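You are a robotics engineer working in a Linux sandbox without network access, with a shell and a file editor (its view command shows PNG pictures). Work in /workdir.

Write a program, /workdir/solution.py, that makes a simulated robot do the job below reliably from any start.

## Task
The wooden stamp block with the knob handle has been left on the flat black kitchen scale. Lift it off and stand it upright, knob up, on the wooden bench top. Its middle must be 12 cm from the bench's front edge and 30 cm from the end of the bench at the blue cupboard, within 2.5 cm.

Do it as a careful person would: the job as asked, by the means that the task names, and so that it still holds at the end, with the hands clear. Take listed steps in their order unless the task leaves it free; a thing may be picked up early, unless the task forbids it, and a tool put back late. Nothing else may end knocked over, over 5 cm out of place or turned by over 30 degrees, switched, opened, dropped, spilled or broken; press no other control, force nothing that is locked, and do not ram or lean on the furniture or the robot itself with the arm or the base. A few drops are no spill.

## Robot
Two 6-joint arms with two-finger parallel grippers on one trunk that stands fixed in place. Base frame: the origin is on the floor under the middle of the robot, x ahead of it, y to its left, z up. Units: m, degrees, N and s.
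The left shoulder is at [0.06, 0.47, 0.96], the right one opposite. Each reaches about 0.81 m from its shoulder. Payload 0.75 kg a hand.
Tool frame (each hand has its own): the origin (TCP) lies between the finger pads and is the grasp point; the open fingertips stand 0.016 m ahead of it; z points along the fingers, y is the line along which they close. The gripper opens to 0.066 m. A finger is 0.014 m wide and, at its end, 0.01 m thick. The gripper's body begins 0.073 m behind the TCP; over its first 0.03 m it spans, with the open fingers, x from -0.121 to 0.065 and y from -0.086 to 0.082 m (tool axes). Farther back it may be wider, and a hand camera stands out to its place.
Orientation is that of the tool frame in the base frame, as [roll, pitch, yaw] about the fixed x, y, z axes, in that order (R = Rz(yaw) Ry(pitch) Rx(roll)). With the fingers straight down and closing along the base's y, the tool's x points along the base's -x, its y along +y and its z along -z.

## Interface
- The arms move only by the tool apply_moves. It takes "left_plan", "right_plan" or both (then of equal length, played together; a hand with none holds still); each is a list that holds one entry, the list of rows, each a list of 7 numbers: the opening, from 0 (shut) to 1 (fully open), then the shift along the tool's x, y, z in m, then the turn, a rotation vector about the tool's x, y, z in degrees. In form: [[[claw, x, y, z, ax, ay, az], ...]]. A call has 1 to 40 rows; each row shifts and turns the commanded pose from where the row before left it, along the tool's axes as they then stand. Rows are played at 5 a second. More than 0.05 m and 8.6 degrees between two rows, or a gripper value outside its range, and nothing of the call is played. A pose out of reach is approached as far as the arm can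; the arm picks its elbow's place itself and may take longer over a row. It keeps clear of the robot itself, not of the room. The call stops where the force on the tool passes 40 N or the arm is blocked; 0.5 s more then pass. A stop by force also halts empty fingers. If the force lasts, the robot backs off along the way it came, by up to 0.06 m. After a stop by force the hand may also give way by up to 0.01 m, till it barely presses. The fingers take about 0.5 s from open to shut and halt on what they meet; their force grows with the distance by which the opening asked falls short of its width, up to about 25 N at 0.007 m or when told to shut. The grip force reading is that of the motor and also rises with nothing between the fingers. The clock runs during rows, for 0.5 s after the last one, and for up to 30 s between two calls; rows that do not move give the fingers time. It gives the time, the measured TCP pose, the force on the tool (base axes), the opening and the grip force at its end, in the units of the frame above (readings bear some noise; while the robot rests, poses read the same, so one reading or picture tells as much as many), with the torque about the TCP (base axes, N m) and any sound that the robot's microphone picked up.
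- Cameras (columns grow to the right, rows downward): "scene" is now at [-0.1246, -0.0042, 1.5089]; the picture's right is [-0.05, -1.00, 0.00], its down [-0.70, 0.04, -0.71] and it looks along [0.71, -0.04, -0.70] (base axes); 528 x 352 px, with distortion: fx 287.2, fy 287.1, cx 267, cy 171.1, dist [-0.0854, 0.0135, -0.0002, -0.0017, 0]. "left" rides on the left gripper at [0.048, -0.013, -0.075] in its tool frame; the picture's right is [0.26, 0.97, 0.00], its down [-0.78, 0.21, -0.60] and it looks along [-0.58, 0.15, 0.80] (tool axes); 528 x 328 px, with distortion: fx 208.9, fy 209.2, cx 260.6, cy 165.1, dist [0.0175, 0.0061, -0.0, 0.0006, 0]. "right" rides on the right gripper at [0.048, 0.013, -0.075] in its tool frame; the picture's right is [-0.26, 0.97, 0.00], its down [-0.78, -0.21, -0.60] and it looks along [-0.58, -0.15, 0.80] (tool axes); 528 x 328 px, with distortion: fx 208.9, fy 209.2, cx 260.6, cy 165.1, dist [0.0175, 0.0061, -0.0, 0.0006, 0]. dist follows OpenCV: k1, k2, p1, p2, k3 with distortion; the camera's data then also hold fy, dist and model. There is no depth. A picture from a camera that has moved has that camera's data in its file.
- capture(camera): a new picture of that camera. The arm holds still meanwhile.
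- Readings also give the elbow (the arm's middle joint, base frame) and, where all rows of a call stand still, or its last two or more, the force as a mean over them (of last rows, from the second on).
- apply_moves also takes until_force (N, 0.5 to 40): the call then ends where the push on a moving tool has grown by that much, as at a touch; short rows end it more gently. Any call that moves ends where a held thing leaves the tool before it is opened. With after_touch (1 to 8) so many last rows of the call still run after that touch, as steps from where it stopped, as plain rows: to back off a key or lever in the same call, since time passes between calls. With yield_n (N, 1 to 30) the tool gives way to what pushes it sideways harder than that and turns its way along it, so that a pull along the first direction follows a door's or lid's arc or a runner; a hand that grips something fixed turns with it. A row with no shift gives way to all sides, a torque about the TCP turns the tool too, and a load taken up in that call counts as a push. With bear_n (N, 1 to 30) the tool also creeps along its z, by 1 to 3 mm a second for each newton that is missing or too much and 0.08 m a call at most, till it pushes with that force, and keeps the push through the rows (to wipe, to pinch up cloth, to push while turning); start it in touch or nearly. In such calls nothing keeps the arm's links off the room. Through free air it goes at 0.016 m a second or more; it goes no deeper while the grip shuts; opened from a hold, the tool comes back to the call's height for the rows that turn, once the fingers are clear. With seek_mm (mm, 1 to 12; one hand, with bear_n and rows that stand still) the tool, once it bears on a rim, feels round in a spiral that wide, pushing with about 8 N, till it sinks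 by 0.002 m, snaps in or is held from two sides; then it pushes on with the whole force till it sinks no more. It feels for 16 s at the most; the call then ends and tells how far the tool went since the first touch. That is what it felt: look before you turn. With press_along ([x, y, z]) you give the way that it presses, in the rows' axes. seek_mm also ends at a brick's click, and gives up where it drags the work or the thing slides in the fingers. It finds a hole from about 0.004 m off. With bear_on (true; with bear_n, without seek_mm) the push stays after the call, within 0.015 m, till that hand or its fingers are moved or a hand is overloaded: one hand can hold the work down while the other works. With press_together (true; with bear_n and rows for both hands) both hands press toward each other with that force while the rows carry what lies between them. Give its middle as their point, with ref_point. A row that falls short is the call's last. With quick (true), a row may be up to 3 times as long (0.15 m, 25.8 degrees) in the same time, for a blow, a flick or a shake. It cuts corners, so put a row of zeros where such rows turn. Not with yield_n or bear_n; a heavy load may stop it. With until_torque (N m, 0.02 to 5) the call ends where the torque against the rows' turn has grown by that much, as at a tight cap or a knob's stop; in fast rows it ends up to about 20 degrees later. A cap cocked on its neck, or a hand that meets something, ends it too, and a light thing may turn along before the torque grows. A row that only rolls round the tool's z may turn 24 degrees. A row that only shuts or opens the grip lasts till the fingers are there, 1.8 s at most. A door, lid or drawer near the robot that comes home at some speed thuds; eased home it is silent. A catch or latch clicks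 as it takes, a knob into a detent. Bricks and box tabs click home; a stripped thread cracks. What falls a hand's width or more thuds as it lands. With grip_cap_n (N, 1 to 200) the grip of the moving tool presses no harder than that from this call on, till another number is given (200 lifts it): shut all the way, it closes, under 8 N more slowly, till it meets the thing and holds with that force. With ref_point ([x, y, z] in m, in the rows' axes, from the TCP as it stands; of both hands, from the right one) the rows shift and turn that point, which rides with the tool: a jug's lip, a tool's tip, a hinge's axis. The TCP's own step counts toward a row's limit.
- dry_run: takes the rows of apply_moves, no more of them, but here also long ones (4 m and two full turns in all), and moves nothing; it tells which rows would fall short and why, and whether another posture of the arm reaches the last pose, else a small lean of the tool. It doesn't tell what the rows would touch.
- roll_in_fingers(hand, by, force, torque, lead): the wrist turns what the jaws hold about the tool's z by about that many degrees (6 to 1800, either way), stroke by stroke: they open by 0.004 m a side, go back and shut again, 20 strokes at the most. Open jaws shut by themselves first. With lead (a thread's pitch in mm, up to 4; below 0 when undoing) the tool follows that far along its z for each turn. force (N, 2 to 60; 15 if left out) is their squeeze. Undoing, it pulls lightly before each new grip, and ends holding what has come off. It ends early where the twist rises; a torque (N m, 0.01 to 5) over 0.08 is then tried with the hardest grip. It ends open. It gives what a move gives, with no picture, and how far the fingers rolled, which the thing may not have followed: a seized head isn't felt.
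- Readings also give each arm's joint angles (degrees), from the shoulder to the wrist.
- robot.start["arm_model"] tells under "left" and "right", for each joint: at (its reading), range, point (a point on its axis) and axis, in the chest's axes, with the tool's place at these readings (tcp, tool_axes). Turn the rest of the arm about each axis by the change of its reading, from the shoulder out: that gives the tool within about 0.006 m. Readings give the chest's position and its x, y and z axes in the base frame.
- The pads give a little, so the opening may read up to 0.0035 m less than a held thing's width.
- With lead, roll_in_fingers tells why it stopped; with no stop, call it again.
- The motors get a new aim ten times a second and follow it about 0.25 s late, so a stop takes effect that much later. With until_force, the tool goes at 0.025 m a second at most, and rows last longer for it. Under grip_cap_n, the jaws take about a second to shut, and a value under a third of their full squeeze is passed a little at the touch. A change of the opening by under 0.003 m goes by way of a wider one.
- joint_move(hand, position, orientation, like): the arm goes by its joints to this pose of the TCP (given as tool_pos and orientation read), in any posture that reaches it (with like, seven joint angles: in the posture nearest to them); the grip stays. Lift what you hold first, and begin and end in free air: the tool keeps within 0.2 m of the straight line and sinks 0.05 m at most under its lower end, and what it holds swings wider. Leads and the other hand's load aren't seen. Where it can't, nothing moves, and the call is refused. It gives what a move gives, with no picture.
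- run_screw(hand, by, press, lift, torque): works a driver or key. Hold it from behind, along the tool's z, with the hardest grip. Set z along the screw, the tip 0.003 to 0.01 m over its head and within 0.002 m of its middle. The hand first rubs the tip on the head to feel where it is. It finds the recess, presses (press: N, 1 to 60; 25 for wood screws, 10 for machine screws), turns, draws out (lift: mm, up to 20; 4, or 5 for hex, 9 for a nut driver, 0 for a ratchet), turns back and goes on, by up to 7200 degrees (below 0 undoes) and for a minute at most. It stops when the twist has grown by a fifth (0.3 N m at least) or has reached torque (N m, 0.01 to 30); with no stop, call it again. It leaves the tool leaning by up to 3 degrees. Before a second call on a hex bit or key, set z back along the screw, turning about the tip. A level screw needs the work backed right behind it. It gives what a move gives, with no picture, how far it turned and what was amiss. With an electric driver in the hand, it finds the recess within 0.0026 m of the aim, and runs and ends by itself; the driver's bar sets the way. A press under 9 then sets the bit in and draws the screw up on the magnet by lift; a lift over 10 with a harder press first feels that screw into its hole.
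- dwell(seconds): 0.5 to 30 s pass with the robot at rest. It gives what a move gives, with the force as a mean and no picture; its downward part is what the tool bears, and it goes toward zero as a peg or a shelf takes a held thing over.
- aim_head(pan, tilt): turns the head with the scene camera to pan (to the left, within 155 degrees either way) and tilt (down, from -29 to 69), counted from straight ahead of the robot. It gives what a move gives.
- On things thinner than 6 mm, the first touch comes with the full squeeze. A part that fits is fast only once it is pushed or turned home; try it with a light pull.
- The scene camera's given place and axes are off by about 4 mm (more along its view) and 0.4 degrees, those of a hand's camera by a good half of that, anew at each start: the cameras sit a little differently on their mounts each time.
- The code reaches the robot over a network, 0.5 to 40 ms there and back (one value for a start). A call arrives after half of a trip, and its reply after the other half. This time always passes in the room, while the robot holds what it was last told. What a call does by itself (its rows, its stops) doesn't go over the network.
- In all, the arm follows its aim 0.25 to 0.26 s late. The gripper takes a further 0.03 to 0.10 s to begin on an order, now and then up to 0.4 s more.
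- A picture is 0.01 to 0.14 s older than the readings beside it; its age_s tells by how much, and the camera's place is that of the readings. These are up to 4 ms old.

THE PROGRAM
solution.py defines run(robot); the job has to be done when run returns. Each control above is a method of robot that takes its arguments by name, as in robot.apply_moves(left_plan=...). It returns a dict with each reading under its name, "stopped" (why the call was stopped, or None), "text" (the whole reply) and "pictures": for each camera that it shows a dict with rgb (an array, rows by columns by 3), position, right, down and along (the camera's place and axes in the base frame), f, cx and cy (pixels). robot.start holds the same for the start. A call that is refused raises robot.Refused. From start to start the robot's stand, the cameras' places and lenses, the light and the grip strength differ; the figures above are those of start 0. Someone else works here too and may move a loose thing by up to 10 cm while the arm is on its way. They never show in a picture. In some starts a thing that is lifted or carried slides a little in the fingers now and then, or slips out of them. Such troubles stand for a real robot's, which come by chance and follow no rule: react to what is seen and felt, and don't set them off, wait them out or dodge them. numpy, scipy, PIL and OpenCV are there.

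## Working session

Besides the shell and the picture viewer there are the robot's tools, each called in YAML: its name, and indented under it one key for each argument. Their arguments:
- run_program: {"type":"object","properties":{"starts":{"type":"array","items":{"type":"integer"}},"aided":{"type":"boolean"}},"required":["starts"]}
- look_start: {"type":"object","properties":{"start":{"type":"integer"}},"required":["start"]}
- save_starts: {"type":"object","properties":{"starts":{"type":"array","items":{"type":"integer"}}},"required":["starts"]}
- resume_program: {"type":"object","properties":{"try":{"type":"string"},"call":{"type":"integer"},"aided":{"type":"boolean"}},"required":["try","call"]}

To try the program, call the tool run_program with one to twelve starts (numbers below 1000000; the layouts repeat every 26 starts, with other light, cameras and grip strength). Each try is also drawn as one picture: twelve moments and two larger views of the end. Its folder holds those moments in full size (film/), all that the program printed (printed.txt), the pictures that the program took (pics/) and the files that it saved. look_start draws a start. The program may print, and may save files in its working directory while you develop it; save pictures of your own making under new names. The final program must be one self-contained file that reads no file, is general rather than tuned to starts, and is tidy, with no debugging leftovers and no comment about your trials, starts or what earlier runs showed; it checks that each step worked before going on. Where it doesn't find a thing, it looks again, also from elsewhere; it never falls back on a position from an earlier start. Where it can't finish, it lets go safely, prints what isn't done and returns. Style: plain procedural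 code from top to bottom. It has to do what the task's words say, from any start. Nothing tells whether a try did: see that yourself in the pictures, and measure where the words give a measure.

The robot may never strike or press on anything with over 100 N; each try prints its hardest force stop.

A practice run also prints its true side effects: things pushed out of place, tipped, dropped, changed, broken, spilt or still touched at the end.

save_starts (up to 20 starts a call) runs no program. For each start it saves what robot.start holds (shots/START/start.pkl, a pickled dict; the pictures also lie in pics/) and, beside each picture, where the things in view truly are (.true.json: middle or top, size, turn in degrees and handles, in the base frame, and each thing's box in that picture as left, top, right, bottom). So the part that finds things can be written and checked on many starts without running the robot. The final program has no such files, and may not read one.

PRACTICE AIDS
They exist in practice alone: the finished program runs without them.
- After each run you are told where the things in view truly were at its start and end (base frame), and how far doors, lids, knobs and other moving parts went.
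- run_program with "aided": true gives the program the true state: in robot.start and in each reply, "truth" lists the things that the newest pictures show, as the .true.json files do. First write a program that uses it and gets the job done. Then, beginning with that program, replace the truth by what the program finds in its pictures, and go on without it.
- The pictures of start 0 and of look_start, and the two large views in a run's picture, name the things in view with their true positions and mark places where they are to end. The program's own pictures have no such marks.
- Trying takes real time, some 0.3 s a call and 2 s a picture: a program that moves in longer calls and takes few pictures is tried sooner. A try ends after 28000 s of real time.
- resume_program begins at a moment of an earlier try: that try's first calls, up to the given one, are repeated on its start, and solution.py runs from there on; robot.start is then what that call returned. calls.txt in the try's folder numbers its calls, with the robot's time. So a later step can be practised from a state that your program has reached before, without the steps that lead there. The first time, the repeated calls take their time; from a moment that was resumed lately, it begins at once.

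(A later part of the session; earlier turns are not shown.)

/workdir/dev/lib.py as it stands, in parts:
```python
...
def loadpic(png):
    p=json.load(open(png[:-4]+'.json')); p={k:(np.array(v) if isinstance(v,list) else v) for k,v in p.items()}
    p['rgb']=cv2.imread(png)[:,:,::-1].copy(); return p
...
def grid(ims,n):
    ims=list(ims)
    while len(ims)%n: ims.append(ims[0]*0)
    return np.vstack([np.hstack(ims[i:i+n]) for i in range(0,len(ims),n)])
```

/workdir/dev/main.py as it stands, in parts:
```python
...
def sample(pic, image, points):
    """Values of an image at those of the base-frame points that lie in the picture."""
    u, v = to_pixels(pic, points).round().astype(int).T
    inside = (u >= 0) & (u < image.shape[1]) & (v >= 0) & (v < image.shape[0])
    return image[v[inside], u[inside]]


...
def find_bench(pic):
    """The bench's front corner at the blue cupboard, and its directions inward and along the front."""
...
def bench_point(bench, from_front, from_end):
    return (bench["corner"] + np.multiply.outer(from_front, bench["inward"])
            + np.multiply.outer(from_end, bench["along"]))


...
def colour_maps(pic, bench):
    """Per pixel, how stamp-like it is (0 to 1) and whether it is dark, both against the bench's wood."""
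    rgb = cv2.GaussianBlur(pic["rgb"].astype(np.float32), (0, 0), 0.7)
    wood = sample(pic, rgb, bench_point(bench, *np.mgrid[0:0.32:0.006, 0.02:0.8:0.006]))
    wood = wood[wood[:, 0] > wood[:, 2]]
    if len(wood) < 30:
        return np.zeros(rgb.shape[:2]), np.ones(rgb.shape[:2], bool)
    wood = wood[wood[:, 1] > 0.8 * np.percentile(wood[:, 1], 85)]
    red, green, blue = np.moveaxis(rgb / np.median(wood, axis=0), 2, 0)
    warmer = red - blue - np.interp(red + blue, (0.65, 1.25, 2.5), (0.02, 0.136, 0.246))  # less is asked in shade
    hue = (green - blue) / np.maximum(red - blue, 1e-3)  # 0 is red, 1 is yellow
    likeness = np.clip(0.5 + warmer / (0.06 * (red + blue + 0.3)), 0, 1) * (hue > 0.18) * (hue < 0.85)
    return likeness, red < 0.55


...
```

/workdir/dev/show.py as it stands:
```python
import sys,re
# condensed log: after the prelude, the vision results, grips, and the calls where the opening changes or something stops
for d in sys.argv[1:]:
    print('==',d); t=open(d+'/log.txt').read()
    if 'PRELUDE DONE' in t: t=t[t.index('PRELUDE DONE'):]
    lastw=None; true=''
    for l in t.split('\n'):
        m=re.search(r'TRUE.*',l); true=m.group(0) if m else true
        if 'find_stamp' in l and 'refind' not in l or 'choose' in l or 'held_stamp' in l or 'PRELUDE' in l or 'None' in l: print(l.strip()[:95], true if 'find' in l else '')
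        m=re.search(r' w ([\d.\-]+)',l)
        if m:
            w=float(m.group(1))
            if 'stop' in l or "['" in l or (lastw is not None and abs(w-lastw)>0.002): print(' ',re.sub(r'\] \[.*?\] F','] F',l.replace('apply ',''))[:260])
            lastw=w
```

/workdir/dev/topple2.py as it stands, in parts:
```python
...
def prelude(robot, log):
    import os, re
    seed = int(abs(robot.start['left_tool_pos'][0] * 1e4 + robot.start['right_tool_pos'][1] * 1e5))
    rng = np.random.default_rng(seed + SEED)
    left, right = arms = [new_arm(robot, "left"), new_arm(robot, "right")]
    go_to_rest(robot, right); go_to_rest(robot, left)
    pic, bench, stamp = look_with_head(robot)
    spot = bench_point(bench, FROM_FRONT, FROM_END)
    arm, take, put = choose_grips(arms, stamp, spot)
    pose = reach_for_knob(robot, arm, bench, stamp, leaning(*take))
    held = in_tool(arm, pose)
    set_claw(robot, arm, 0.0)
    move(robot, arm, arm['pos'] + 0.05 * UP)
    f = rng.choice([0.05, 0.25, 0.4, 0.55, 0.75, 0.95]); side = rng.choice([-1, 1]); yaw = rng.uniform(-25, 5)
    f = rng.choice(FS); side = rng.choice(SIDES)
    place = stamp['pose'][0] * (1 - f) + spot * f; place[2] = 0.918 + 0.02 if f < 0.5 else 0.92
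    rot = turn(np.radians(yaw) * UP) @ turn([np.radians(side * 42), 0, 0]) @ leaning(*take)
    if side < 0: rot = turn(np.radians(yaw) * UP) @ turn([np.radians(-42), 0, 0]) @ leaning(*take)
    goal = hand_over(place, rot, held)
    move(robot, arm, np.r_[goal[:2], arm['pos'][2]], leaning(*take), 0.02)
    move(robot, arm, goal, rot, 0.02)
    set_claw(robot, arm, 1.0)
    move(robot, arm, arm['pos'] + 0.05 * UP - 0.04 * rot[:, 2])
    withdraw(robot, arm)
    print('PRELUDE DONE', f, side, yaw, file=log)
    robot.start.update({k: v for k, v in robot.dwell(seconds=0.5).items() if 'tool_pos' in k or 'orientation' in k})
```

View /workdir/pics/d_case.png

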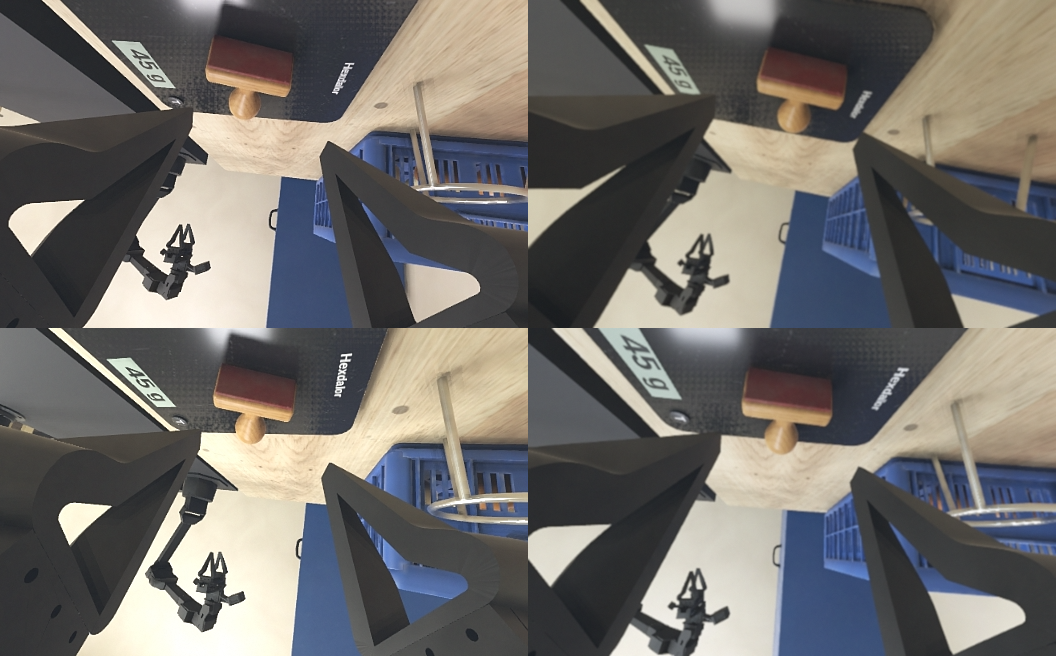

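```bash
cd /workdir && ls dev; for f in t6 t11 t10 t5 t1; do echo "#### $f"; cat dev/$f.py; done
```

```text
col.pkl
crops.png
hook.py
ik.py
lib.py
m0.png
m1.png
m2.png
m2.py
m3.py
m4.py
m5.py
m6.py
m7.py
m8.py
m9.py
main.py
main_keep.py
main_v1.py
mleft.png
mont.py
mright.png
show.py
t1.py
t10.py
t11.py
t2.py
t3.py
t4.py
t5.py
t6.py
t7.py
t8.py
t9.py
top.png
topple.py
topple2.py
v.png
v2.png
v3.png
#### t6
# head fits on all saved head pictures: every patch that passes the filter
import sys,re,glob,os; sys.path.insert(0,'/workdir/dev')
from lib import *; import main as m
from multiprocessing import Pool
def one(f):
    p=loadpic(f); b=m.find_bench(p)
    if b is None: return f,None,[]
    P=m.patches; out=[]; allp=P(m.colour_maps(p,b)[0])
    for q in allp:
        m.patches=lambda L:[q]
        s=m.find_stamp(p,b)
        if s: out.append((1,bool(s['stands']),s['support'],np.round(m.bench_measures(b,s['pose'][0]),3).tolist()))
    m.patches=P
    return f,b,out
if __name__=='__main__':
    F=[f for pat in sys.argv[1:] for f in sorted(glob.glob(pat+'/pics/*_scene.png')) if '000_' not in f]
    with Pool(2) as P: R=P.map(one,F)
    sc=[]
    for f,b,o in R:
        if len(o)==1 and o[0][1] : sc.append(o[0][0])
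        else: print(f,b is not None,o)
    print(len(R),len(sc))
#### t11
import sys,re,glob,os; sys.path.insert(0,'/workdir/dev')
from lib import *; import main as m
from multiprocessing import Pool
def one(f):
    p=loadpic(f); b=m.find_bench(p)
    if b is None: return None
    S=[]; F=m.fit_stamp
    def g(*a,**k): r=F(*a,**k); S.append(r[0]); return r
    m.fit_stamp=g; s=m.find_stamp(p,b); m.fit_stamp=F
    if len(S)<20: return None
    S=np.array(S).reshape(-1,20); S=S[S.max(1).argmax()]
    return f,S[:4].max(),S[4:12].max(),S[12:].max()
if __name__=='__main__':
    F=[f for pat in sys.argv[1:] for f in sorted(glob.glob(pat+'/pics/*_scene.png')) if '000_' not in f or 'shots' in f]
    with Pool(2) as P: R=[r for r in P.map(one,F) if r]
    R.sort(key=lambda r:r[1]-max(r[2:]))
    for r in R:
        if r[1]-max(r[2:])<.04: print(r[0][5:].replace('pics/','').replace('_scene.png',''),*np.round(r[1:],2))
    print(len(R),'lowest standing',np.sort([r[1] for r in R if r[1]-max(r[2:])>-.04])[:6].round(2))
#### t10
import sys; sys.path.insert(0,'/workdir/dev')
from t9 import *
from multiprocessing import Pool
def one(c):
    sc,f,pose,prev=c; b=m.find_bench(loadpic(sc)); S=[]; F=m.fit_stamp
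    def g(*a,**k): r=F(*a,**k); S.append(r[0]); return r
    m.fit_stamp=g; r=m.refind_stamp(loadpic(f),b,prev,0.02); m.fit_stamp=F
    return f,pose[1][2,2]>.9,max(S+[0]),None if r is None else np.linalg.norm(r[0]-pose[0])
if __name__=='__main__':
    with Pool(2) as P: R=P.map(one,all_cases())
    for st in (True,False):
        s=np.array([r[2] for r in R if r[1]==st]); e=np.array([r[3] for r in R if r[1]==st and r[3] is not None])
        print('stands',st,len(s),'none',len(s)-len(e),'lowest',np.sort(s)[:8].round(2),'median',np.median(s).round(3),'shift max',np.sort(e)[-4:].round(4))
#### t5
# in-hand fits against the last fit before the grip, in the camera's frame
import sys,re,glob,pickle,os; sys.path.insert(0,'/workdir/dev')
from lib import *; import main as m
from multiprocessing import Pool
def cases(d):
    pics=sorted(glob.glob(d+'/pics/*.png'))[3:]; out=[]; i=-1; lines=open(d+'/log.txt').read().split('\n'); last=None
    for l in lines:
        if ' capture ' in l:
            i+=1
            if 'scene' in l: sc=pics[i]
        r=re.match(r'\s+(refind_stamp|find_held_stamp) (?:None|\[(.*?)\] axis \[(.*?)\] yaw (\S+))',l)
        if not r: continue
        if r.group(1)=='refind_stamp':
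            last=None
            if r.group(2):
                ax=np.radians(np.array(r.group(3).split(),float))
                if np.linalg.norm(ax)<.3:
                    z=np.r_[ax,np.sqrt(1-ax@ax)]; R=Ro.align_vectors([z],[[0,0,1]])[0].as_matrix()@m.turn(np.radians(float(r.group(4)))*m.UP)
                    last=(pics[i],(np.array(r.group(2).split(),float),R))
        elif last: out.append((sc,)+last+(pics[i],))
    return out
def one(c):
    sc,pre,pose,now=c; b=m.find_bench(loadpic(sc)); p0=loadpic(pre); p=loadpic(now)
    T=m.camera_axes(p).T@m.camera_axes(p0); e=(p['position']+T@(pose[0]-p0['position']),T@pose[1])
    f=m.find_held_stamp(p,b,e)
    if f is None: return now,None
    return now,np.r_[(f[0]-e[0])*1000,np.degrees(f[1][:2,2]-e[1][:2,2])]
if __name__=='__main__':
    C=[c for d in sorted(glob.glob('runs/0*')) if os.path.exists(d+'/log.txt') and d[5:8]>='006' for c in cases(d)]
    with Pool(8) as P: R=P.map(one,C)
    A=np.array([r for n,r in R if r is not None and 'start28' not in n]); t=np.hypot(A[:,3],A[:,4])
    print(len(C),'none',sum(r is None for n,r in R),'mean',A.mean(0).round(1),'sd',A.std(0).round(1),'tilt max',np.sort(t)[-5:].round(1))
    for n,r in R:
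        if r is None or np.hypot(*r[3:])>6 or np.linalg.norm(r[:3])>6: print(n,None if r is None else r.round(0))
#### t1
from lib import *
import time, main as M
for s in range(26):
    p=load(s)['pictures']['scene'];T=truth(s);b=T['packing bench top']['top']
    B=M.find_bench(p)
    if B is None: print(s,'no bench'); continue
    t=time.time();S=M.find_stamp(p,B)
    k=np.array(T['rubber stamp']['handles'][0]);c=np.array([b[0]-.325,b[1]-.75,.9])
    print(s,'corner',((B['corner']-c)*1000)[:2].round(1),M.heading_of(B['inward']).round(2),'stamp',S and (((S['pose'][0]-k)*1000).round(1),S['stands'],S['support'],S['score'].round(2),M.heading_of(S['pose'][1][:,0]).round(), 'rel',(M.bench_measures(B,S['pose'][0])*1000-(k-c)[:2]*1000).round(1)),round(time.time()-t,1))
```

```bash
cd /workdir && cat dev/lib.py dev/t9.py; nproc; ls runs/013_start2/pics/*true* 2>/dev/null | head -3; cat runs/013_start2/pics/030_left.json | head -c 600; python - <<'E'
import cv2,glob,numpy as np
ims=[]
for s in (1,2,3,5):
    f=sorted(glob.glob(f'runs/013_start{s}/pics/*_scene.png'))[2]
    im=cv2.imread(f); ims.append(cv2.resize(im[110:200,150:270],None,fx=4,fy=4,interpolation=cv2.INTER_CUBIC))
cv2.imwrite('pics/d_case2.png',np.vstack([np.hstack(ims[:2]),np.hstack(ims[2:])]))
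E
```

```text
import pickle, json, numpy as np, cv2, sys
from scipy.spatial.transform import Rotation as Ro
np.set_printoptions(precision=4,suppress=True,linewidth=200)
def load(s): return pickle.load(open(f'/workdir/shots/{s}/start.pkl','rb'))
def truth(s):
    T={}
    for c in ('scene','left','right'):
        for t in json.load(open(f'/workdir/shots/{s}/pics/000_{c}.true.json'))['things']: T[t['name']]=t
    return T
def loadpic(png):
    p=json.load(open(png[:-4]+'.json')); p={k:(np.array(v) if isinstance(v,list) else v) for k,v in p.items()}
    p['rgb']=cv2.imread(png)[:,:,::-1].copy(); return p
def proj(p,X):
    R=np.array([p['right'],p['down'],p['along']]); q=(np.atleast_2d(X)-p['position'])@R.T
    K=np.array([[p['f'],0,p['cx']],[0,p['fy'],p['cy']],[0,0,1]])
    return cv2.projectPoints(q,np.zeros(3),np.zeros(3),K,np.array(p['dist']))[0].reshape(-1,2)
def ray(p,uv):
    K=np.array([[p['f'],0,p['cx']],[0,p['fy'],p['cy']],[0,0,1]])
    n=cv2.undistortPoints(np.array(uv,float).reshape(-1,1,2),K,np.array(p['dist'])).reshape(-1,2)
    R=np.array([p['right'],p['down'],p['along']])
    return np.c_[n,np.ones(len(n))]@R
def onplane(p,uv,z):
    r=ray(p,uv); return p['position']+r*((z-p['position'][2])/r[:,2:])
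def grid(ims,n):
    ims=list(ims)
    while len(ims)%n: ims.append(ims[0]*0)
    return np.vstack([np.hstack(ims[i:i+n]) for i in range(0,len(ims),n)])
# colour statistics inside and around the fitted outline, from all hand pictures before the grip
import sys,re,glob,pickle,os; sys.path.insert(0,'/workdir/dev')
from lib import *; import main as m
def cases(d):
    pics=sorted(glob.glob(d+'/pics/*.png'))[3:]; out=[]; i=-1; last=None; true=None
    for l in open(d+'/log.txt').read().split('\n'):
        if ' capture ' in l:
            i+=1
            if 'scene' in l: sc=pics[i]; last=None
        r=re.match(r'\s+refind_stamp (?:None|\[(.*?)\] axis \[(.*?)\] yaw (\S+))',l)
        if not r: continue
        if r.group(1):
            ax=np.radians(np.array(r.group(2).split(),float)); yaw=np.radians(float(r.group(3)))
            if np.linalg.norm(ax)<.3:
                z=np.r_[ax,np.sqrt(1-ax@ax)]; R=Ro.align_vectors([z],[[0,0,1]])[0].as_matrix()@m.turn(yaw*m.UP)
            else: R=m.turn(yaw*m.UP)@m.turn([np.pi/2,0,0])
            new=(np.array(r.group(1).split(),float),R); out.append((sc,pics[i],new,last or new)); last=new
        elif last and last[1][2,2]>.9: out.append((sc,pics[i],last,last))
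    return out
def all_cases(): return [c for d in sorted(glob.glob('runs/0*')) if os.path.exists(d+'/log.txt') and d[5:8]>='006' for c in cases(d)]
if __name__=='__main__':
    I=[];O=[];B={}
    for sc,f,pose,_ in all_cases():
        if pose[1][2,2]<.9: continue
        if sc not in B: B[sc]=m.find_bench(loadpic(sc))
        p=loadpic(f); rgb=cv2.GaussianBlur(p['rgb'].astype(np.float32),(0,0),.7)
        wood=m.sample(p,rgb,m.bench_point(B[sc],*np.mgrid[0:0.32:0.006,0.02:0.8:0.006])); wood=wood[wood[:,0]>wood[:,2]]; wood=wood[wood[:,1]>0.8*np.percentile(wood[:,1],85)]
        n=rgb/np.median(wood,0); g=np.mgrid[0:528:3,0:328:3].reshape(2,-1).T; dd=m.outline_distance(p,m.undistorted(p,g),pose); v=n[g[:,1],g[:,0]]
        a=v[dd<-3]; b=v[(dd>5)&(dd<30)]; r=np.random.default_rng(0)
        I.append(a[r.integers(len(a),size=300)]); O.append(b[r.integers(len(b),size=600)])
    I=np.vstack(I);O=np.vstack(O); pickle.dump((I,O),open('dev/col.pkl','wb'))
    im=np.zeros((400,640,3))
    for A,c in ((I,2),(O,1)):
        s=A[:,0]+A[:,2]; H=np.histogram2d(-(A[:,0]-A[:,2]),s,[400//2,640//2],[[-.6,.2],[0,2.56]])[0]; im[...,c]=cv2.resize(np.log1p(H)/np.log(60),(640,400),interpolation=cv2.INTER_NEAREST)
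    im=(np.clip(im,0,1)*255).astype(np.uint8)
    P=lambda s,d:(int(s*250),int((.6-d)*500))
    cv2.line(im,P(0,.088*.3),P(2.5,.088*2.8),(255,255,255)); cv2.line(im,P(0,0),P(2.5,0),(255,100,0))
    for s in (.5,1,1.5,2): cv2.line(im,P(s,-.2),P(s,.6),(90,60,60))
    for d_ in (.1,.2,.3): cv2.line(im,P(0,d_),P(2.56,d_),(90,60,60))
    cv2.imwrite('dev/v.png',im)
2
{"position": [0.4841, 0.3754, 1.0427], "right": [0.9804, 0.0837, -0.1784], "down": [0.1939, -0.2468, 0.9495], "along": [0.0354, -0.9655, -0.2582], "f": 208.9, "cx": 260.6, "cy": 165.1, "fy": 209.2, "dist": [0.0175, 0.0061, -0.0, 0.0006, 0], "model": "radial", "age_s": 0.031}
```

View /workdir/pics/d_case2.png

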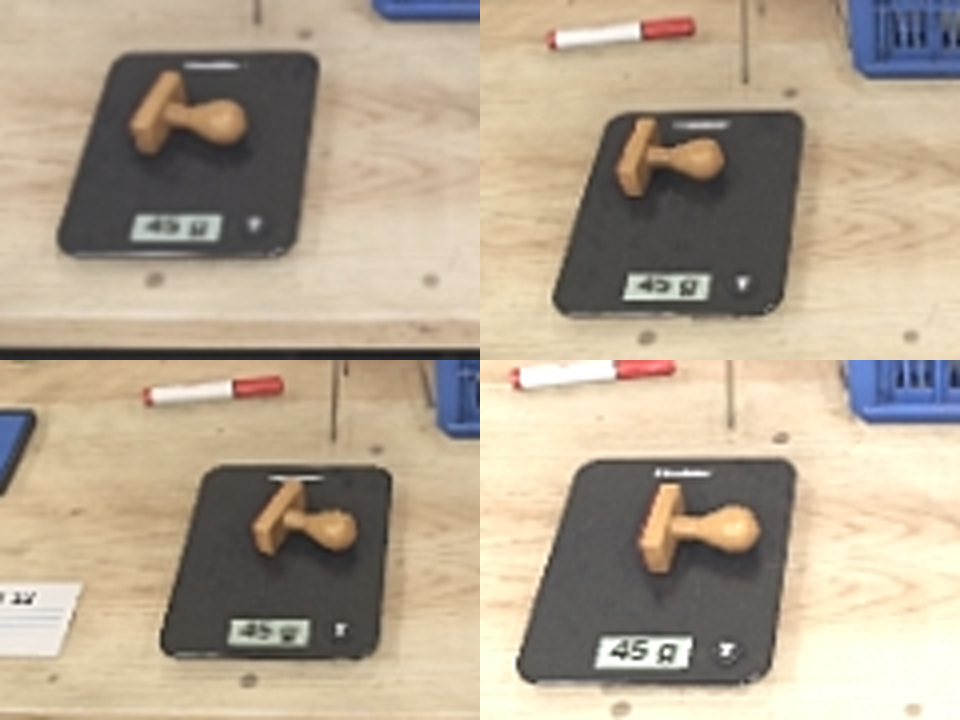

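```bash
cd /workdir && cp dev/main.py dev/main_v2.py && cat > dev/t12.py <<'E'
import sys,re,glob; sys.path.insert(0,'/workdir/dev')
from lib import *; import main as m
ims=[]
for sc,f,box in (('013_start1/pics/028_scene','013_start1/pics/030_left',(190,20)),('013_start2/pics/028_scene','013_start2/pics/030_left',(210,30)),('013_start3/pics/029_scene','013_start3/pics/031_left',(195,20)),('012_start0/pics/004_scene','012_start0/pics/006_left',(180,40))):
    p=loadpic('runs/'+f+'.png'); b=m.find_bench(loadpic('runs/'+sc+'.png'))
    rgb=cv2.GaussianBlur(p['rgb'].astype(np.float32),(0,0),.7)
    wood=m.sample(p,rgb,m.bench_point(b,*np.mgrid[0:0.32:0.006,0.02:0.8:0.006])); wood=wood[wood[:,0]>wood[:,2]]; wood=wood[wood[:,1]>0.8*np.percentile(wood[:,1],85)]
    red,green,blue=np.moveaxis(rgb/np.median(wood,0),2,0)
    warmer = red - blue - np.interp(red + blue, (0.65, 1.25, 2.5), (0.02, 0.136, 0.246))
    hue = (green - blue) / np.maximum(red - blue, 1e-3)
    L=np.clip(0.5 + warmer / (0.06 * (red + blue + 0.3)), 0, 1)
    sl=np.s_[box[1]:box[1]+120,box[0]:box[0]+120]
    print(f,np.histogram(hue[sl][L[sl]>.5],np.arange(-1.2,1.01,.2))[0])
    big=lambda a:cv2.resize(a,None,fx=2.5,fy=2.5,interpolation=cv2.INTER_NEAREST)
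    g=lambda a:np.repeat((a[sl]*255).astype(np.uint8)[...,None],3,2)
    ims+=[big(p['rgb'][sl][...,::-1]),big(g(L*(hue>.18)*(hue<.85))),big(g(L*(hue>-1.2)*(hue<.85)))]
cv2.imwrite('pics/sole.png',grid(ims,3))
E
python dev/t12.py
```

```text
013_start1/pics/030_left [  76   97  167  540 1243  128  104  196 1408   29    0]
013_start2/pics/030_left [  68  102  153  303 1455  249  146  213 1707   81    0]
013_start3/pics/031_left [  55   91  150  434 1053  215  108  159 1413   93    0]
012_start0/pics/006_left [   0    0    0    5    3   11   19  138 2591    0    0]
```

View /workdir/pics/sole.png

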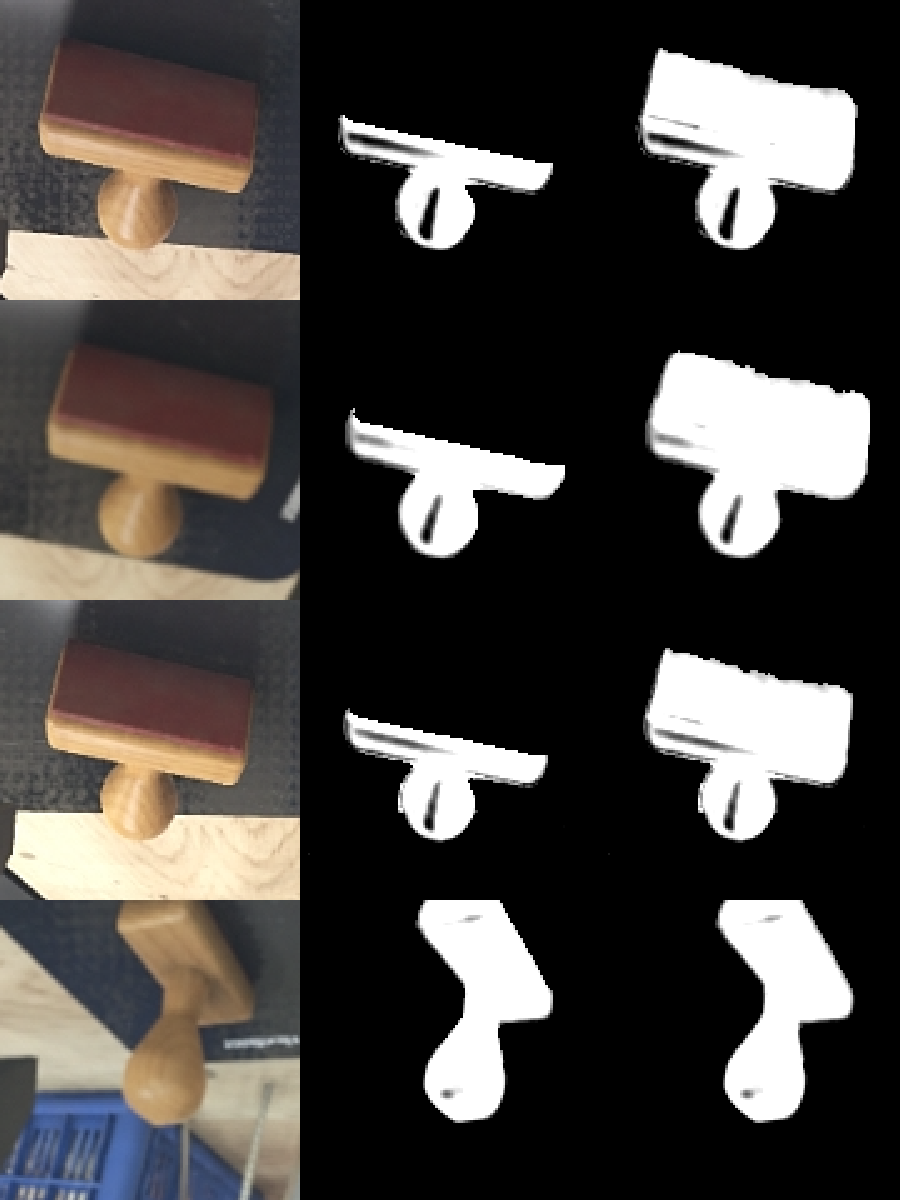

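```bash
cd /workdir && python - <<'E'
s=open('dev/main.py').read()
s=s.replace("""    hue = (green - blue) / np.maximum(red - blue, 1e-3)  # 0 is red, 1 is yellow
    likeness = np.clip(0.5 + warmer / (0.06 * (red + blue + 0.3)), 0, 1) * (hue > 0.18) * (hue < 0.85)""","""    hue = (green - blue) / np.maximum(red - blue, 1e-3)  # below 0 for the red sole, 1 for yellow
    likeness = np.clip(0.5 + warmer / (0.06 * (red + blue + 0.3)), 0, 1) * (hue > -1.2) * (hue < 0.85)""")
open('dev/main.py','w').write(s)
t=open('dev/t1.py').read().replace("S['score'].round(2),","")
open('dev/t1.py','w').write(t)
E
time python dev/t10.py; time python dev/t5.py; cd dev; python t1.py
```

```text
stands True 248 none 0 lowest [0.8  0.81 0.82 0.83 0.84 0.84 0.88 0.91] median 0.973 shift max [0.0059 0.0062 0.0063 0.0065]
stands False 42 none 0 lowest [0.89 0.9  0.9  0.9  0.9  0.91 0.91 0.91] median 0.934 shift max [0.0053 0.006  0.0066 0.0107]
63 none 0 mean [-1.7  0.8 -0.   0.2 -0.3] sd [1.5 2.  1.8 1.9 2.5] tilt max [ 4.8  4.9  5.8  6.5 16.7]
runs/007_start24/pics/018_left.png [ -2.   5.   2.  10. -13.]
runs/008_start28/pics/018_left.png [  1.  -5. -16.  -2.   2.]
runs/008_start33/pics/018_left.png [-6.  6. -1. -0.  6.]
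runs/011_start30/pics/097_right.png [-3. -0. -8.  0. -4.]
runs/011_start30/pics/099_right.png [-3.  0. -9.  1. -3.]
runs/012_start4/pics/019_left.png [-0.  1. -0.  5.  4.]
0 corner [ 7.3 -2.6] 0.23 stamp (array([ 1.4, -1.3,  0. ]), np.True_, np.float64(0.918), np.float64(6.0), 'rel', array([-3.6,  0.6])) 1.9
1 corner [11.3  3.4] -0.03 stamp (array([4.1, 2.2, 0. ]), np.True_, np.float64(0.918), np.float64(4.0), 'rel', array([-7.4, -1.1])) 3.1
2 corner [9.7 1.3] 0.55 stamp (array([0.2, 3.5, 0. ]), np.True_, np.float64(0.918), np.float64(8.0), 'rel', array([-4.2,  0.7])) 2.9
3 corner [17.   1.1] -0.28 stamp (array([14.5,  0.2,  0. ]), np.True_, np.float64(0.918), np.float64(-174.0), 'rel', array([-5.2, -0.1])) 1.7
4 corner [3.3 5.3] 0.1 stamp (array([-4.3,  0.1,  0. ]), np.True_, np.float64(0.918), np.float64(8.0), 'rel', array([-6.6, -5.5])) 2.6
5 corner [6.9 1.6] 0.05 stamp (array([-2.6, -4.1,  0. ]), np.True_, np.float64(0.918), np.float64(-176.0), 'rel', array([-9.1, -5.8])) 1.8
6 corner [5.7 4.5] -0.22 stamp (array([-1.3, -1.4,  0. ]), np.True_, np.float64(0.918), np.float64(-177.0), 'rel', array([-9.1, -5.3])) 1.7
7 corner [5.9 3.3] 0.08 stamp (array([0.9, 5.5, 0. ]), np.True_, np.float64(0.918), np.float64(-173.0), 'rel', array([-4.3,  2. ])) 2.3
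8 corner [9.9 0.3] 0.18 stamp (array([6.8, 4.3, 0. ]), np.True_, np.float64(0.918), np.float64(6.0), 'rel', array([-1.3,  3.5])) 2.0
9 corner [2.6 0.6] -0.21 stamp (array([-3.2, -2.6,  0. ]), np.True_, np.float64(0.918), np.float64(6.0), 'rel', array([-7.8, -2.7])) 2.2
10 corner [10.3 -0.7] 0.52 stamp (array([-3.2, -3.8,  0. ]), np.True_, np.float64(0.918), np.float64(6.0), 'rel', array([-8.5, -4.5])) 3.0
11 corner [5.7 9. ] -0.09 stamp (array([3.1, 8.2, 0. ]), np.True_, np.float64(0.918), np.float64(8.0), 'rel', array([-3.4, -0.6])) 1.2
12 corner [15.4 -1.3] -0.06 stamp (array([12.5, -1. ,  0. ]), np.True_, np.float64(0.918), np.float64(-172.0), 'rel', array([-3.4,  0.5])) 2.7
13 corner [16.   0.5] -0.1 stamp (array([16.8,  7.6,  0. ]), np.True_, np.float64(0.918), np.float64(8.0), 'rel', array([-0.2,  7.4])) 1.3
14 corner [-3.9  6.8] -0.47 stamp (array([-7.7, -2.1,  0. ]), np.True_, np.float64(0.918), np.float64(7.0), 'rel', array([-8.2, -7.5])) 1.4
15 corner [ 7.1 -0.4] -0.36 stamp (array([8.5, 2.8, 0. ]), np.True_, np.float64(0.918), np.float64(5.0), 'rel', array([-2. ,  4.2])) 1.6
16 corner [8.5 1.1] 0.25 stamp (array([3.2, 5. , 0. ]), np.True_, np.float64(0.918), np.float64(8.0), 'rel', array([-2.9,  3.2])) 2.7
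17 corner [-3.2  5.8] -0.01 stamp (array([-13. ,  -2.8,   0. ]), np.True_, np.float64(0.918), np.float64(-176.0), 'rel', array([-9.8, -8.5])) 2.6
18 corner [-0.9  9.7] -0.05 stamp (array([-7.8,  5.1,  0. ]), np.True_, np.float64(0.918), np.float64(-173.0), 'rel', array([-7.3, -4.5])) 1.5
19 corner [1.7 9.5] 0.08 stamp (array([-6.3,  3. ,  0. ]), np.True_, np.float64(0.918), np.float64(8.0), 'rel', array([-7.2, -6.7])) 2.9
20 corner [2.2 1.2] 0.44 stamp (array([-6.5, -1.6,  0. ]), np.True_, np.float64(0.918), np.float64(-171.0), 'rel', array([-4.4, -4. ])) 1.7
21 corner [4.2 2.4] 0.13 stamp (array([-0.2,  2.9,  0. ]), np.True_, np.float64(0.918), np.float64(10.0), 'rel', array([-3.2,  0.1])) 1.4
22 corner [1.6 4.6] -0.14 stamp (array([-3.9,  5.6,  0. ]), np.True_, np.float64(0.918), np.float64(5.0), 'rel', array([-6.9,  1.3])) 2.7
23 corner [4.1 5.7] -0.31 stamp (array([1. , 1.1, 0. ]), np.True_, np.float64(0.918), np.float64(-171.0), 'rel', array([-6.1, -3.7])) 2.7
24 corner [2.6 5.5] 0.16 stamp (array([-4.9,  4.7,  0. ]), np.True_, np.float64(0.918), np.float64(5.0), 'rel', array([-6.1, -1.2])) 1.5
25 corner [ 5.4 -4.7] -0.28 stamp (array([ 3. , -3.8,  0. ]), np.True_, np.float64(0.918), np.float64(-176.0), 'rel', array([-5. ,  1.7])) 1.6
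real	0m50.252s
user	1m35.514s
sys	0m1.931s

real	0m9.495s
user	0m17.132s
sys	0m0.607s
```

```bash
cd /workdir && (cat dev/main.py; echo "SEED=3; FS=[0.0,0.05,0.1]; SIDES=[1]"; cat dev/topple2.py dev/hook.py) > solution.py
```

```text
(no output)
```

run_program:
  starts: [1,2,3,5]
  aided: true

```text
start 1: the program ran to its end; ended at 122 s after 104 calls; force stops 0; side effects: none; picture: runs/014_start1/film.png
truly, at the start (base frame, m): rubber stamp middle [0.512, 0.2, 0.957], turned 0.0 degrees; packing bench top top [0.669, 0.4, 0.9], turned -90.0 degrees; kitchen scale tare button middle [0.408, 0.145, 0.919], slid to -0.0 (shut 0.0, open 0.002); kitchen scale middle [0.494, 0.2, 0.909], turned -90.0 degrees; lot card middle [0.434, 0.43, 0.901], turned -90.0 degrees; lot card middle [0.444, 0.58, 0.901], turned -86.0 degrees; large sizing ring middle [0.71, 0.136, 0.949], turned 0.0 degrees; right packing bench drawer middle [0.542, 0.071, 0.778], slid to 0.0 (shut 0.0, open 0.415); marker pen middle [0.724, 0.3, 0.909], turned -82.0 degrees; ink pad middle [0.634, 0.54, 0.908], turned 0.0 degrees
truly, at the end (base frame, m): rubber stamp middle [0.471, -0.046, 0.939], turned 156.0 degrees; packing bench top top [0.669, 0.4, 0.9], turned -90.0 degrees; lot card middle [0.434, 0.43, 0.901], turned -90.0 degrees; lot card middle [0.444, 0.58, 0.901], turned -86.0 degrees; kitchen scale tare button middle [0.408, 0.145, 0.919], slid to -0.0 (shut 0.0, open 0.002); kitchen scale middle [0.494, 0.2, 0.909], turned -90.0 degrees; ink pad middle [0.634, 0.54, 0.908], turned 0.0 degrees
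truly, parts that move: kitchen scale tare button slides from 0 (shut) to 2 (open) mm: -0 at the start, -0 to -0 on the way, -0 at the end; right packing bench drawer slides from 0 (shut) to 415 (open) mm: 0 at the start, 0 to 0 on the way, 0 at the end
Attempt 1: the hand did not find the stamp where it had been seen.
Done: the stamp stands 12.2 cm from the front edge and 30.3 cm from the end at the cupboard.

start 2: the program ran to its end; ended at 114 s after 95 calls; force stops 0; side effects: none; picture: runs/014_start2/film.png
truly, at the start (base frame, m): rubber stamp middle [0.462, 0.2, 0.957], turned 0.0 degrees; packing bench top top [0.619, 0.4, 0.9], turned -90.0 degrees; kitchen scale tare button middle [0.358, 0.145, 0.919], slid to -0.0 (shut 0.0, open 0.002); kitchen scale middle [0.444, 0.2, 0.909], turned -90.0 degrees; lot card middle [0.384, 0.43, 0.901], turned -90.0 degrees; right packing bench drawer middle [0.492, 0.071, 0.778], slid to 0.0 (shut 0.0, open 0.415); small onion middle [0.657, -0.094, 0.938], turned 0.0 degrees; large sizing ring middle [0.66, 0.136, 0.949], turned 0.0 degrees; onion middle [0.666, -0.024, 0.941], turned 0.0 degrees; onion middle [0.664, -0.191, 0.939], turned 0.0 degrees; lot card middle [0.394, 0.58, 0.901], turned -86.0 degrees
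truly, at the end (base frame, m): rubber stamp middle [0.42, -0.052, 0.939], turned 165.0 degrees; packing bench top top [0.619, 0.4, 0.9], turned -90.0 degrees; lot card middle [0.384, 0.43, 0.901], turned -90.0 degrees; lot card middle [0.394, 0.58, 0.901], turned -86.0 degrees; kitchen scale middle [0.444, 0.2, 0.909], turned -90.0 degrees; ink pad middle [0.584, 0.54, 0.908], turned 0.0 degrees
truly, parts that move: kitchen scale tare button slides from 0 (shut) to 2 (open) mm: -0 at the start, -0 to -0 on the way, -0 at the end; right packing bench drawer slides from 0 (shut) to 415 (open) mm: 0 at the start, 0 to 0 on the way, 0 at the end
Done: the stamp stands 12.1 cm from the front edge and 29.8 cm from the end at the cupboard.

start 3: the program ran to its end; ended at 118 s after 98 calls; force stops 0; side effects: none; picture: runs/014_start3/film.png
truly, at the start (base frame, m): rubber stamp middle [0.462, 0.15, 0.957], turned 0.0 degrees; packing bench top top [0.619, 0.35, 0.9], turned -90.0 degrees; kitchen scale tare button middle [0.358, 0.095, 0.919], slid to -0.0 (shut 0.0, open 0.002); lot card middle [0.394, 0.53, 0.901], turned -86.0 degrees; microfibre cloth middle [0.485, 0.919, 0.903]; kitchen scale middle [0.444, 0.15, 0.909], turned -90.0 degrees; left packing bench drawer middle [0.492, 0.679, 0.778], slid to 0.0 (shut 0.0, open 0.415); right packing bench drawer middle [0.492, 0.021, 0.778], slid to 0.0 (shut 0.0, open 0.415); scrubbing brush middle [0.674, 0.683, 0.942], turned -90.0 degrees; lot card middle [0.384, 0.38, 0.901], turned -90.0 degrees; small onion middle [0.657, -0.144, 0.938], turned 0.0 degrees; ink pad middle [0.584, 0.49, 0.908], turned 0.0 degrees; onion middle [0.666, -0.074, 0.941], turned 0.0 degrees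; large sizing ring middle [0.66, 0.086, 0.949], turned 0.0 degrees; onion middle [0.664, -0.241, 0.939], turned 0.0 degrees; hand brush middle [0.709, 0.95, 0.939], turned -90.0 degrees
truly, at the end (base frame, m): rubber stamp middle [0.421, -0.093, 0.939], turned 159.0 degrees; packing bench top top [0.619, 0.35, 0.9], turned -90.0 degrees; lot card middle [0.384, 0.38, 0.901], turned -90.0 degrees; lot card middle [0.394, 0.53, 0.901], turned -86.0 degrees; ink pad middle [0.584, 0.49, 0.908], turned 0.0 degrees; kitchen scale middle [0.444, 0.15, 0.909], turned -90.0 degrees
truly, parts that move: kitchen scale tare button slides from 0 (shut) to 2 (open) mm: -0 at the start, -0 to -0 on the way, -0 at the end; left packing bench drawer slides from 0 (shut) to 415 (open) mm: 0 at the start, 0 to 0 on the way, 0 at the end; right packing bench drawer slides from 0 (shut) to 415 (open) mm: 0 at the start, 0 to 0 on the way, 0 at the end
Done: the stamp stands 12.2 cm from the front edge and 30.4 cm from the end at the cupboard.

start 5: the program ran to its end; ended at 118 s after 100 calls; force stops 0; side effects: none; picture: runs/014_start5/film.png
truly, at the start (base frame, m): rubber stamp middle [0.462, 0.2, 0.957], turned 0.0 degrees; packing bench top top [0.619, 0.4, 0.9], turned -90.0 degrees; kitchen scale tare button middle [0.358, 0.145, 0.919], slid to -0.0 (shut 0.0, open 0.002); kitchen scale middle [0.444, 0.2, 0.909], turned -90.0 degrees; lot card middle [0.384, 0.43, 0.901], turned -90.0 degrees; right packing bench drawer middle [0.492, 0.071, 0.778], slid to 0.0 (shut 0.0, open 0.415); large sizing ring middle [0.66, 0.136, 0.949], turned 0.0 degrees; small onion middle [0.657, -0.094, 0.938], turned 0.0 degrees; onion middle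 [0.666, -0.024, 0.941], turned 0.0 degrees; onion middle [0.664, -0.191, 0.939], turned 0.0 degrees
truly, at the end (base frame, m): rubber stamp middle [0.422, -0.05, 0.939], turned 165.0 degrees; packing bench top top [0.619, 0.4, 0.9], turned -90.0 degrees; lot card middle [0.384, 0.43, 0.901], turned -90.0 degrees; lot card middle [0.394, 0.58, 0.901], turned -86.0 degrees; kitchen scale middle [0.444, 0.2, 0.909], turned -90.0 degrees; kitchen scale tare button middle [0.358, 0.145, 0.919], slid to -0.0 (shut 0.0, open 0.002); ink pad middle [0.584, 0.54, 0.908], turned 0.0 degrees
truly, parts that move: kitchen scale tare button slides from 0 (shut) to 2 (open) mm: -0 at the start, -0 to -0 on the way, -0 at the end; right packing bench drawer slides from 0 (shut) to 415 (open) mm: 0 at the start, 0 to 0 on the way, 0 at the end
Done: the stamp stands 12.1 cm from the front edge and 29.7 cm from the end at the cupboard.
```

```bash
cd /workdir && python dev/show.py runs/014_start1 runs/014_start2 | cut -c1-210
```

```text
== runs/014_start1
PRELUDE DONE 0.0 1 -11.948827672429585 
find_stamp [0.5138 0.195  0.9331] axis [-15. -55.] yaw -15 stands False on 0.918 TRUE [0.506, 0.188, 0.934] yaw -12.0 tilt 89
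choose_grips left [-105.   40.    0.] [-100   40    0] 
refind_stamp None TRUE [0.452, 0.201, 0.934] yaw -8.0 tilt 89
find_stamp [0.4588 0.2077 0.9331] axis [-10. -56.] yaw -11 stands False on 0.918 TRUE [0.452, 0.201, 0.934] yaw -8.0 tilt 89
choose_grips left [-101.   40.    0.] [-100   40    0] 
  42 l 49.9 [0.4484, 0.2034, 0.9387] F [5.1, -0.6, 6.2] w 0.0292    TRUE [0.45, 0.201, 0.934] yaw -10.0 tilt 89
  53 l 61.6 [0.4355, -0.0294, 0.9152] F [5.0, -3.8, 4.8] w 0.066    TRUE [0.437, -0.035, 0.916] yaw -9.0 tilt 89
find_stamp [ 0.4459 -0.0282  0.9151] axis [-11. -56.] yaw -11 stands False on 0.900 TRUE [0.437, -0.035, 0.916] yaw -9.0 tilt 89
choose_grips right [79. 42.  0.] [ 69.  46. 180.] 
  66 r 77.7 [0.4397, -0.0354, 0.9199] F [-11.3, -10.9, 0.8] w 0.0298    TRUE [0.439, -0.034, 0.916] yaw -7.0 tilt 89
  74 r 90.3 [0.4366, -0.0377, 0.962] F [2.9, 2.9, 2.0] w 0.066    TRUE [0.439, -0.033, 0.961] yaw 159.0 tilt 0
find_stamp [ 0.4454 -0.03    0.961 ] axis [0. 0.] yaw -20 stands True on 0.900 TRUE [0.439, -0.033, 0.961] yaw 159.0 tilt 0
choose_grips right [49. 35.  0.] [46. 35.  0.] 
  87 r 106.4 [0.4403, -0.0358, 0.9511] F [-11.2, -12.0, -0.2] w 0.0296    TRUE [0.439, -0.033, 0.961] yaw 159.0 tilt 0
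find_held_stamp [ 0.4405 -0.0365  0.9808] axis [1. 2.] yaw -21 TRUE [0.441, -0.032, 0.984] yaw 159.0 tilt 2
find_held_stamp [ 0.4662 -0.0549  0.9801] axis [0. 0.] yaw -23 TRUE [0.466, -0.051, 0.983] yaw 156.0 tilt 1
  100 r 116.7 [0.4729, -0.0484, 0.9509] F [-6.9, -7.4, -1.9] w 0.0654    TRUE [0.471, -0.046, 0.961] yaw 156.0 tilt 0
find_stamp [ 0.4773 -0.0422  0.961 ] axis [0. 0.] yaw 156 stands True on 0.900 TRUE [0.471, -0.046, 0.961] yaw 156.0 tilt 0
== runs/014_start2
PRELUDE DONE 0.0 1 -9.516921944852134 
find_stamp [0.4819 0.1927 0.9331] axis [ -7. -57.] yaw -7 stands False on 0.918 TRUE [0.48, 0.184, 0.934] yaw -4.0 tilt 89
choose_grips left [-97.  40.   0.] [-120   40    0] 
  34 l 40.1 [0.4833, 0.1903, 0.948] F [-5.4, 2.6, 3.1] w 0.0294    TRUE [0.479, 0.184, 0.934] yaw -5.0 tilt 89
  43 l 50.3 [0.3919, -0.0282, 0.9307] F [-8.0, 7.5, 1.3] w 0.0657    TRUE [0.389, -0.027, 0.916] yaw -27.0 tilt 89
find_stamp [ 0.3949 -0.0204  0.9151] axis [-26. -51.] yaw -27 stands False on 0.900 TRUE [0.389, -0.027, 0.916] yaw -27.0 tilt 89
choose_grips right [63. 42.  0.] [ 73.  46. 180.] 
  56 r 68.1 [0.3904, -0.0246, 0.9177] F [-8.1, -8.6, 0.9] w 0.0291    TRUE [0.392, -0.027, 0.916] yaw -24.0 tilt 89
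  65 r 81.3 [0.3851, -0.0374, 0.9612] F [-0.1, 0.5, 2.8] w 0.0659    TRUE [0.387, -0.039, 0.961] yaw 163.0 tilt 0
find_stamp [ 0.3898 -0.0349  0.961 ] axis [0. 0.] yaw -16 stands True on 0.900 TRUE [0.387, -0.039, 0.961] yaw 163.0 tilt 0
choose_grips left [-57.  35.   0.] [-55.  35.   0.] 
  78 l 99.5 [0.3755, -0.0446, 0.9654] F [-8.8, 15.1, 0.3] w 0.0294    TRUE [0.384, -0.042, 0.961] yaw 164.0 tilt 0
find_held_stamp [ 0.3727 -0.0438  1.0039] axis [2. 6.] yaw -15 TRUE [0.385, -0.042, 0.994] yaw 164.0 tilt 1
find_held_stamp [ 0.4048 -0.0474  0.9982] axis [1. 8.] yaw -13 TRUE [0.417, -0.047, 0.988] yaw 165.0 tilt 0
  91 l 109.2 [0.4111, -0.0526, 0.9593] F [3.3, -4.1, 5.5] w 0.0654    TRUE [0.42, -0.052, 0.961] yaw 165.0 tilt 0
find_stamp [ 0.4223 -0.0475  0.961 ] axis [0. 0.] yaw -14 stands True on 0.900 TRUE [0.42, -0.052, 0.961] yaw 165.0 tilt 0
```

View /workdir/runs/014_start2/film.png

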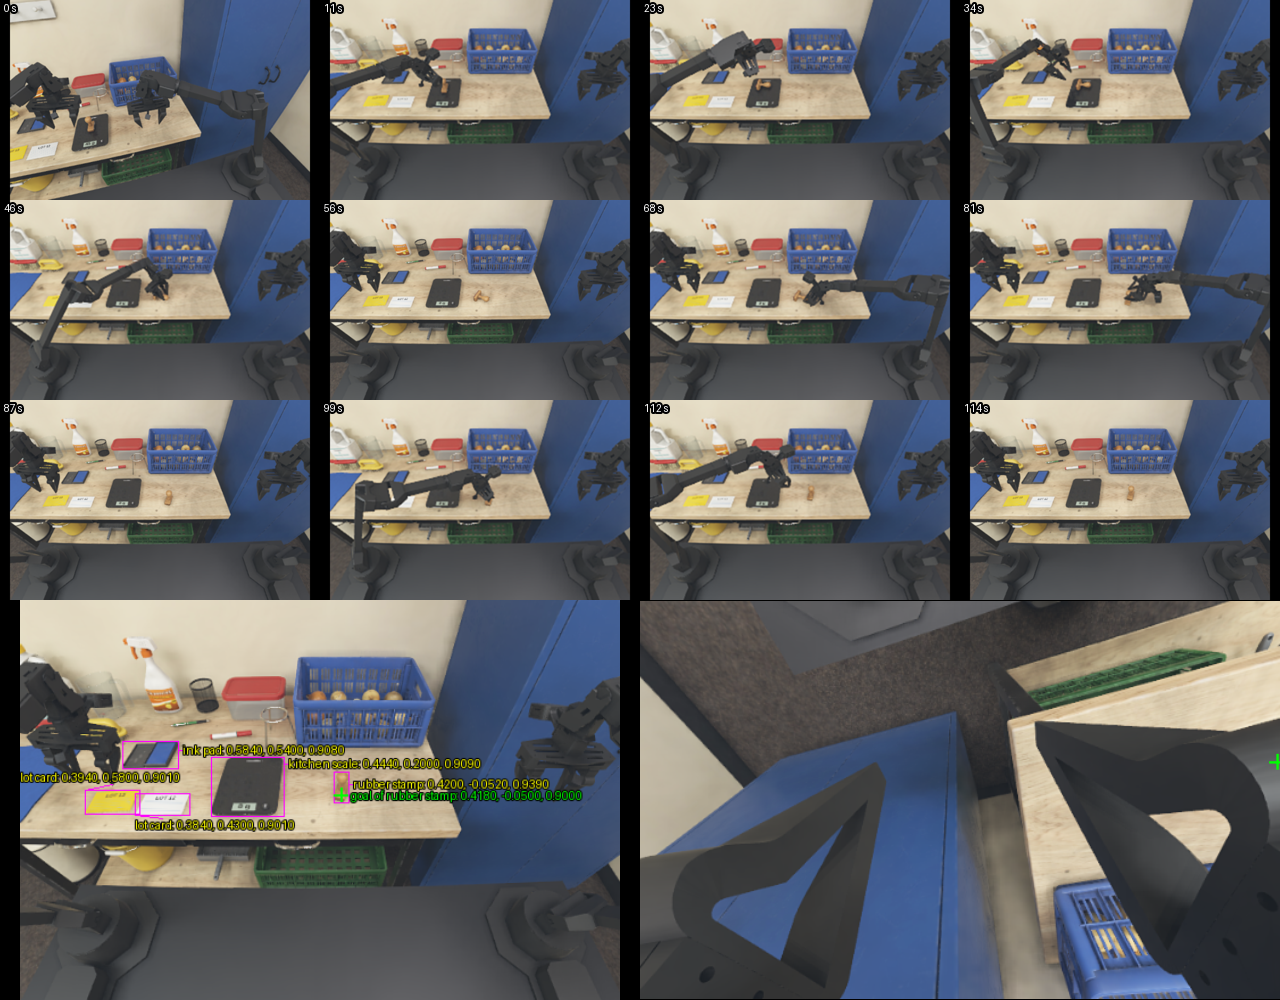

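```bash
cd /workdir && sed -i 's/f = rng.choice(FS); side = rng.choice(SIDES)/f = rng.choice(FS); side = rng.choice(SIDES); yaw = rng.choice(YAWS)/' dev/topple2.py && (cat dev/main.py; echo "SEED=5; FS=[0.0,0.1,0.7]; SIDES=[1,-1]; YAWS=[-75,-60,60]"; cat dev/topple2.py dev/hook.py) > solution.py
```

```text
(no output)
```

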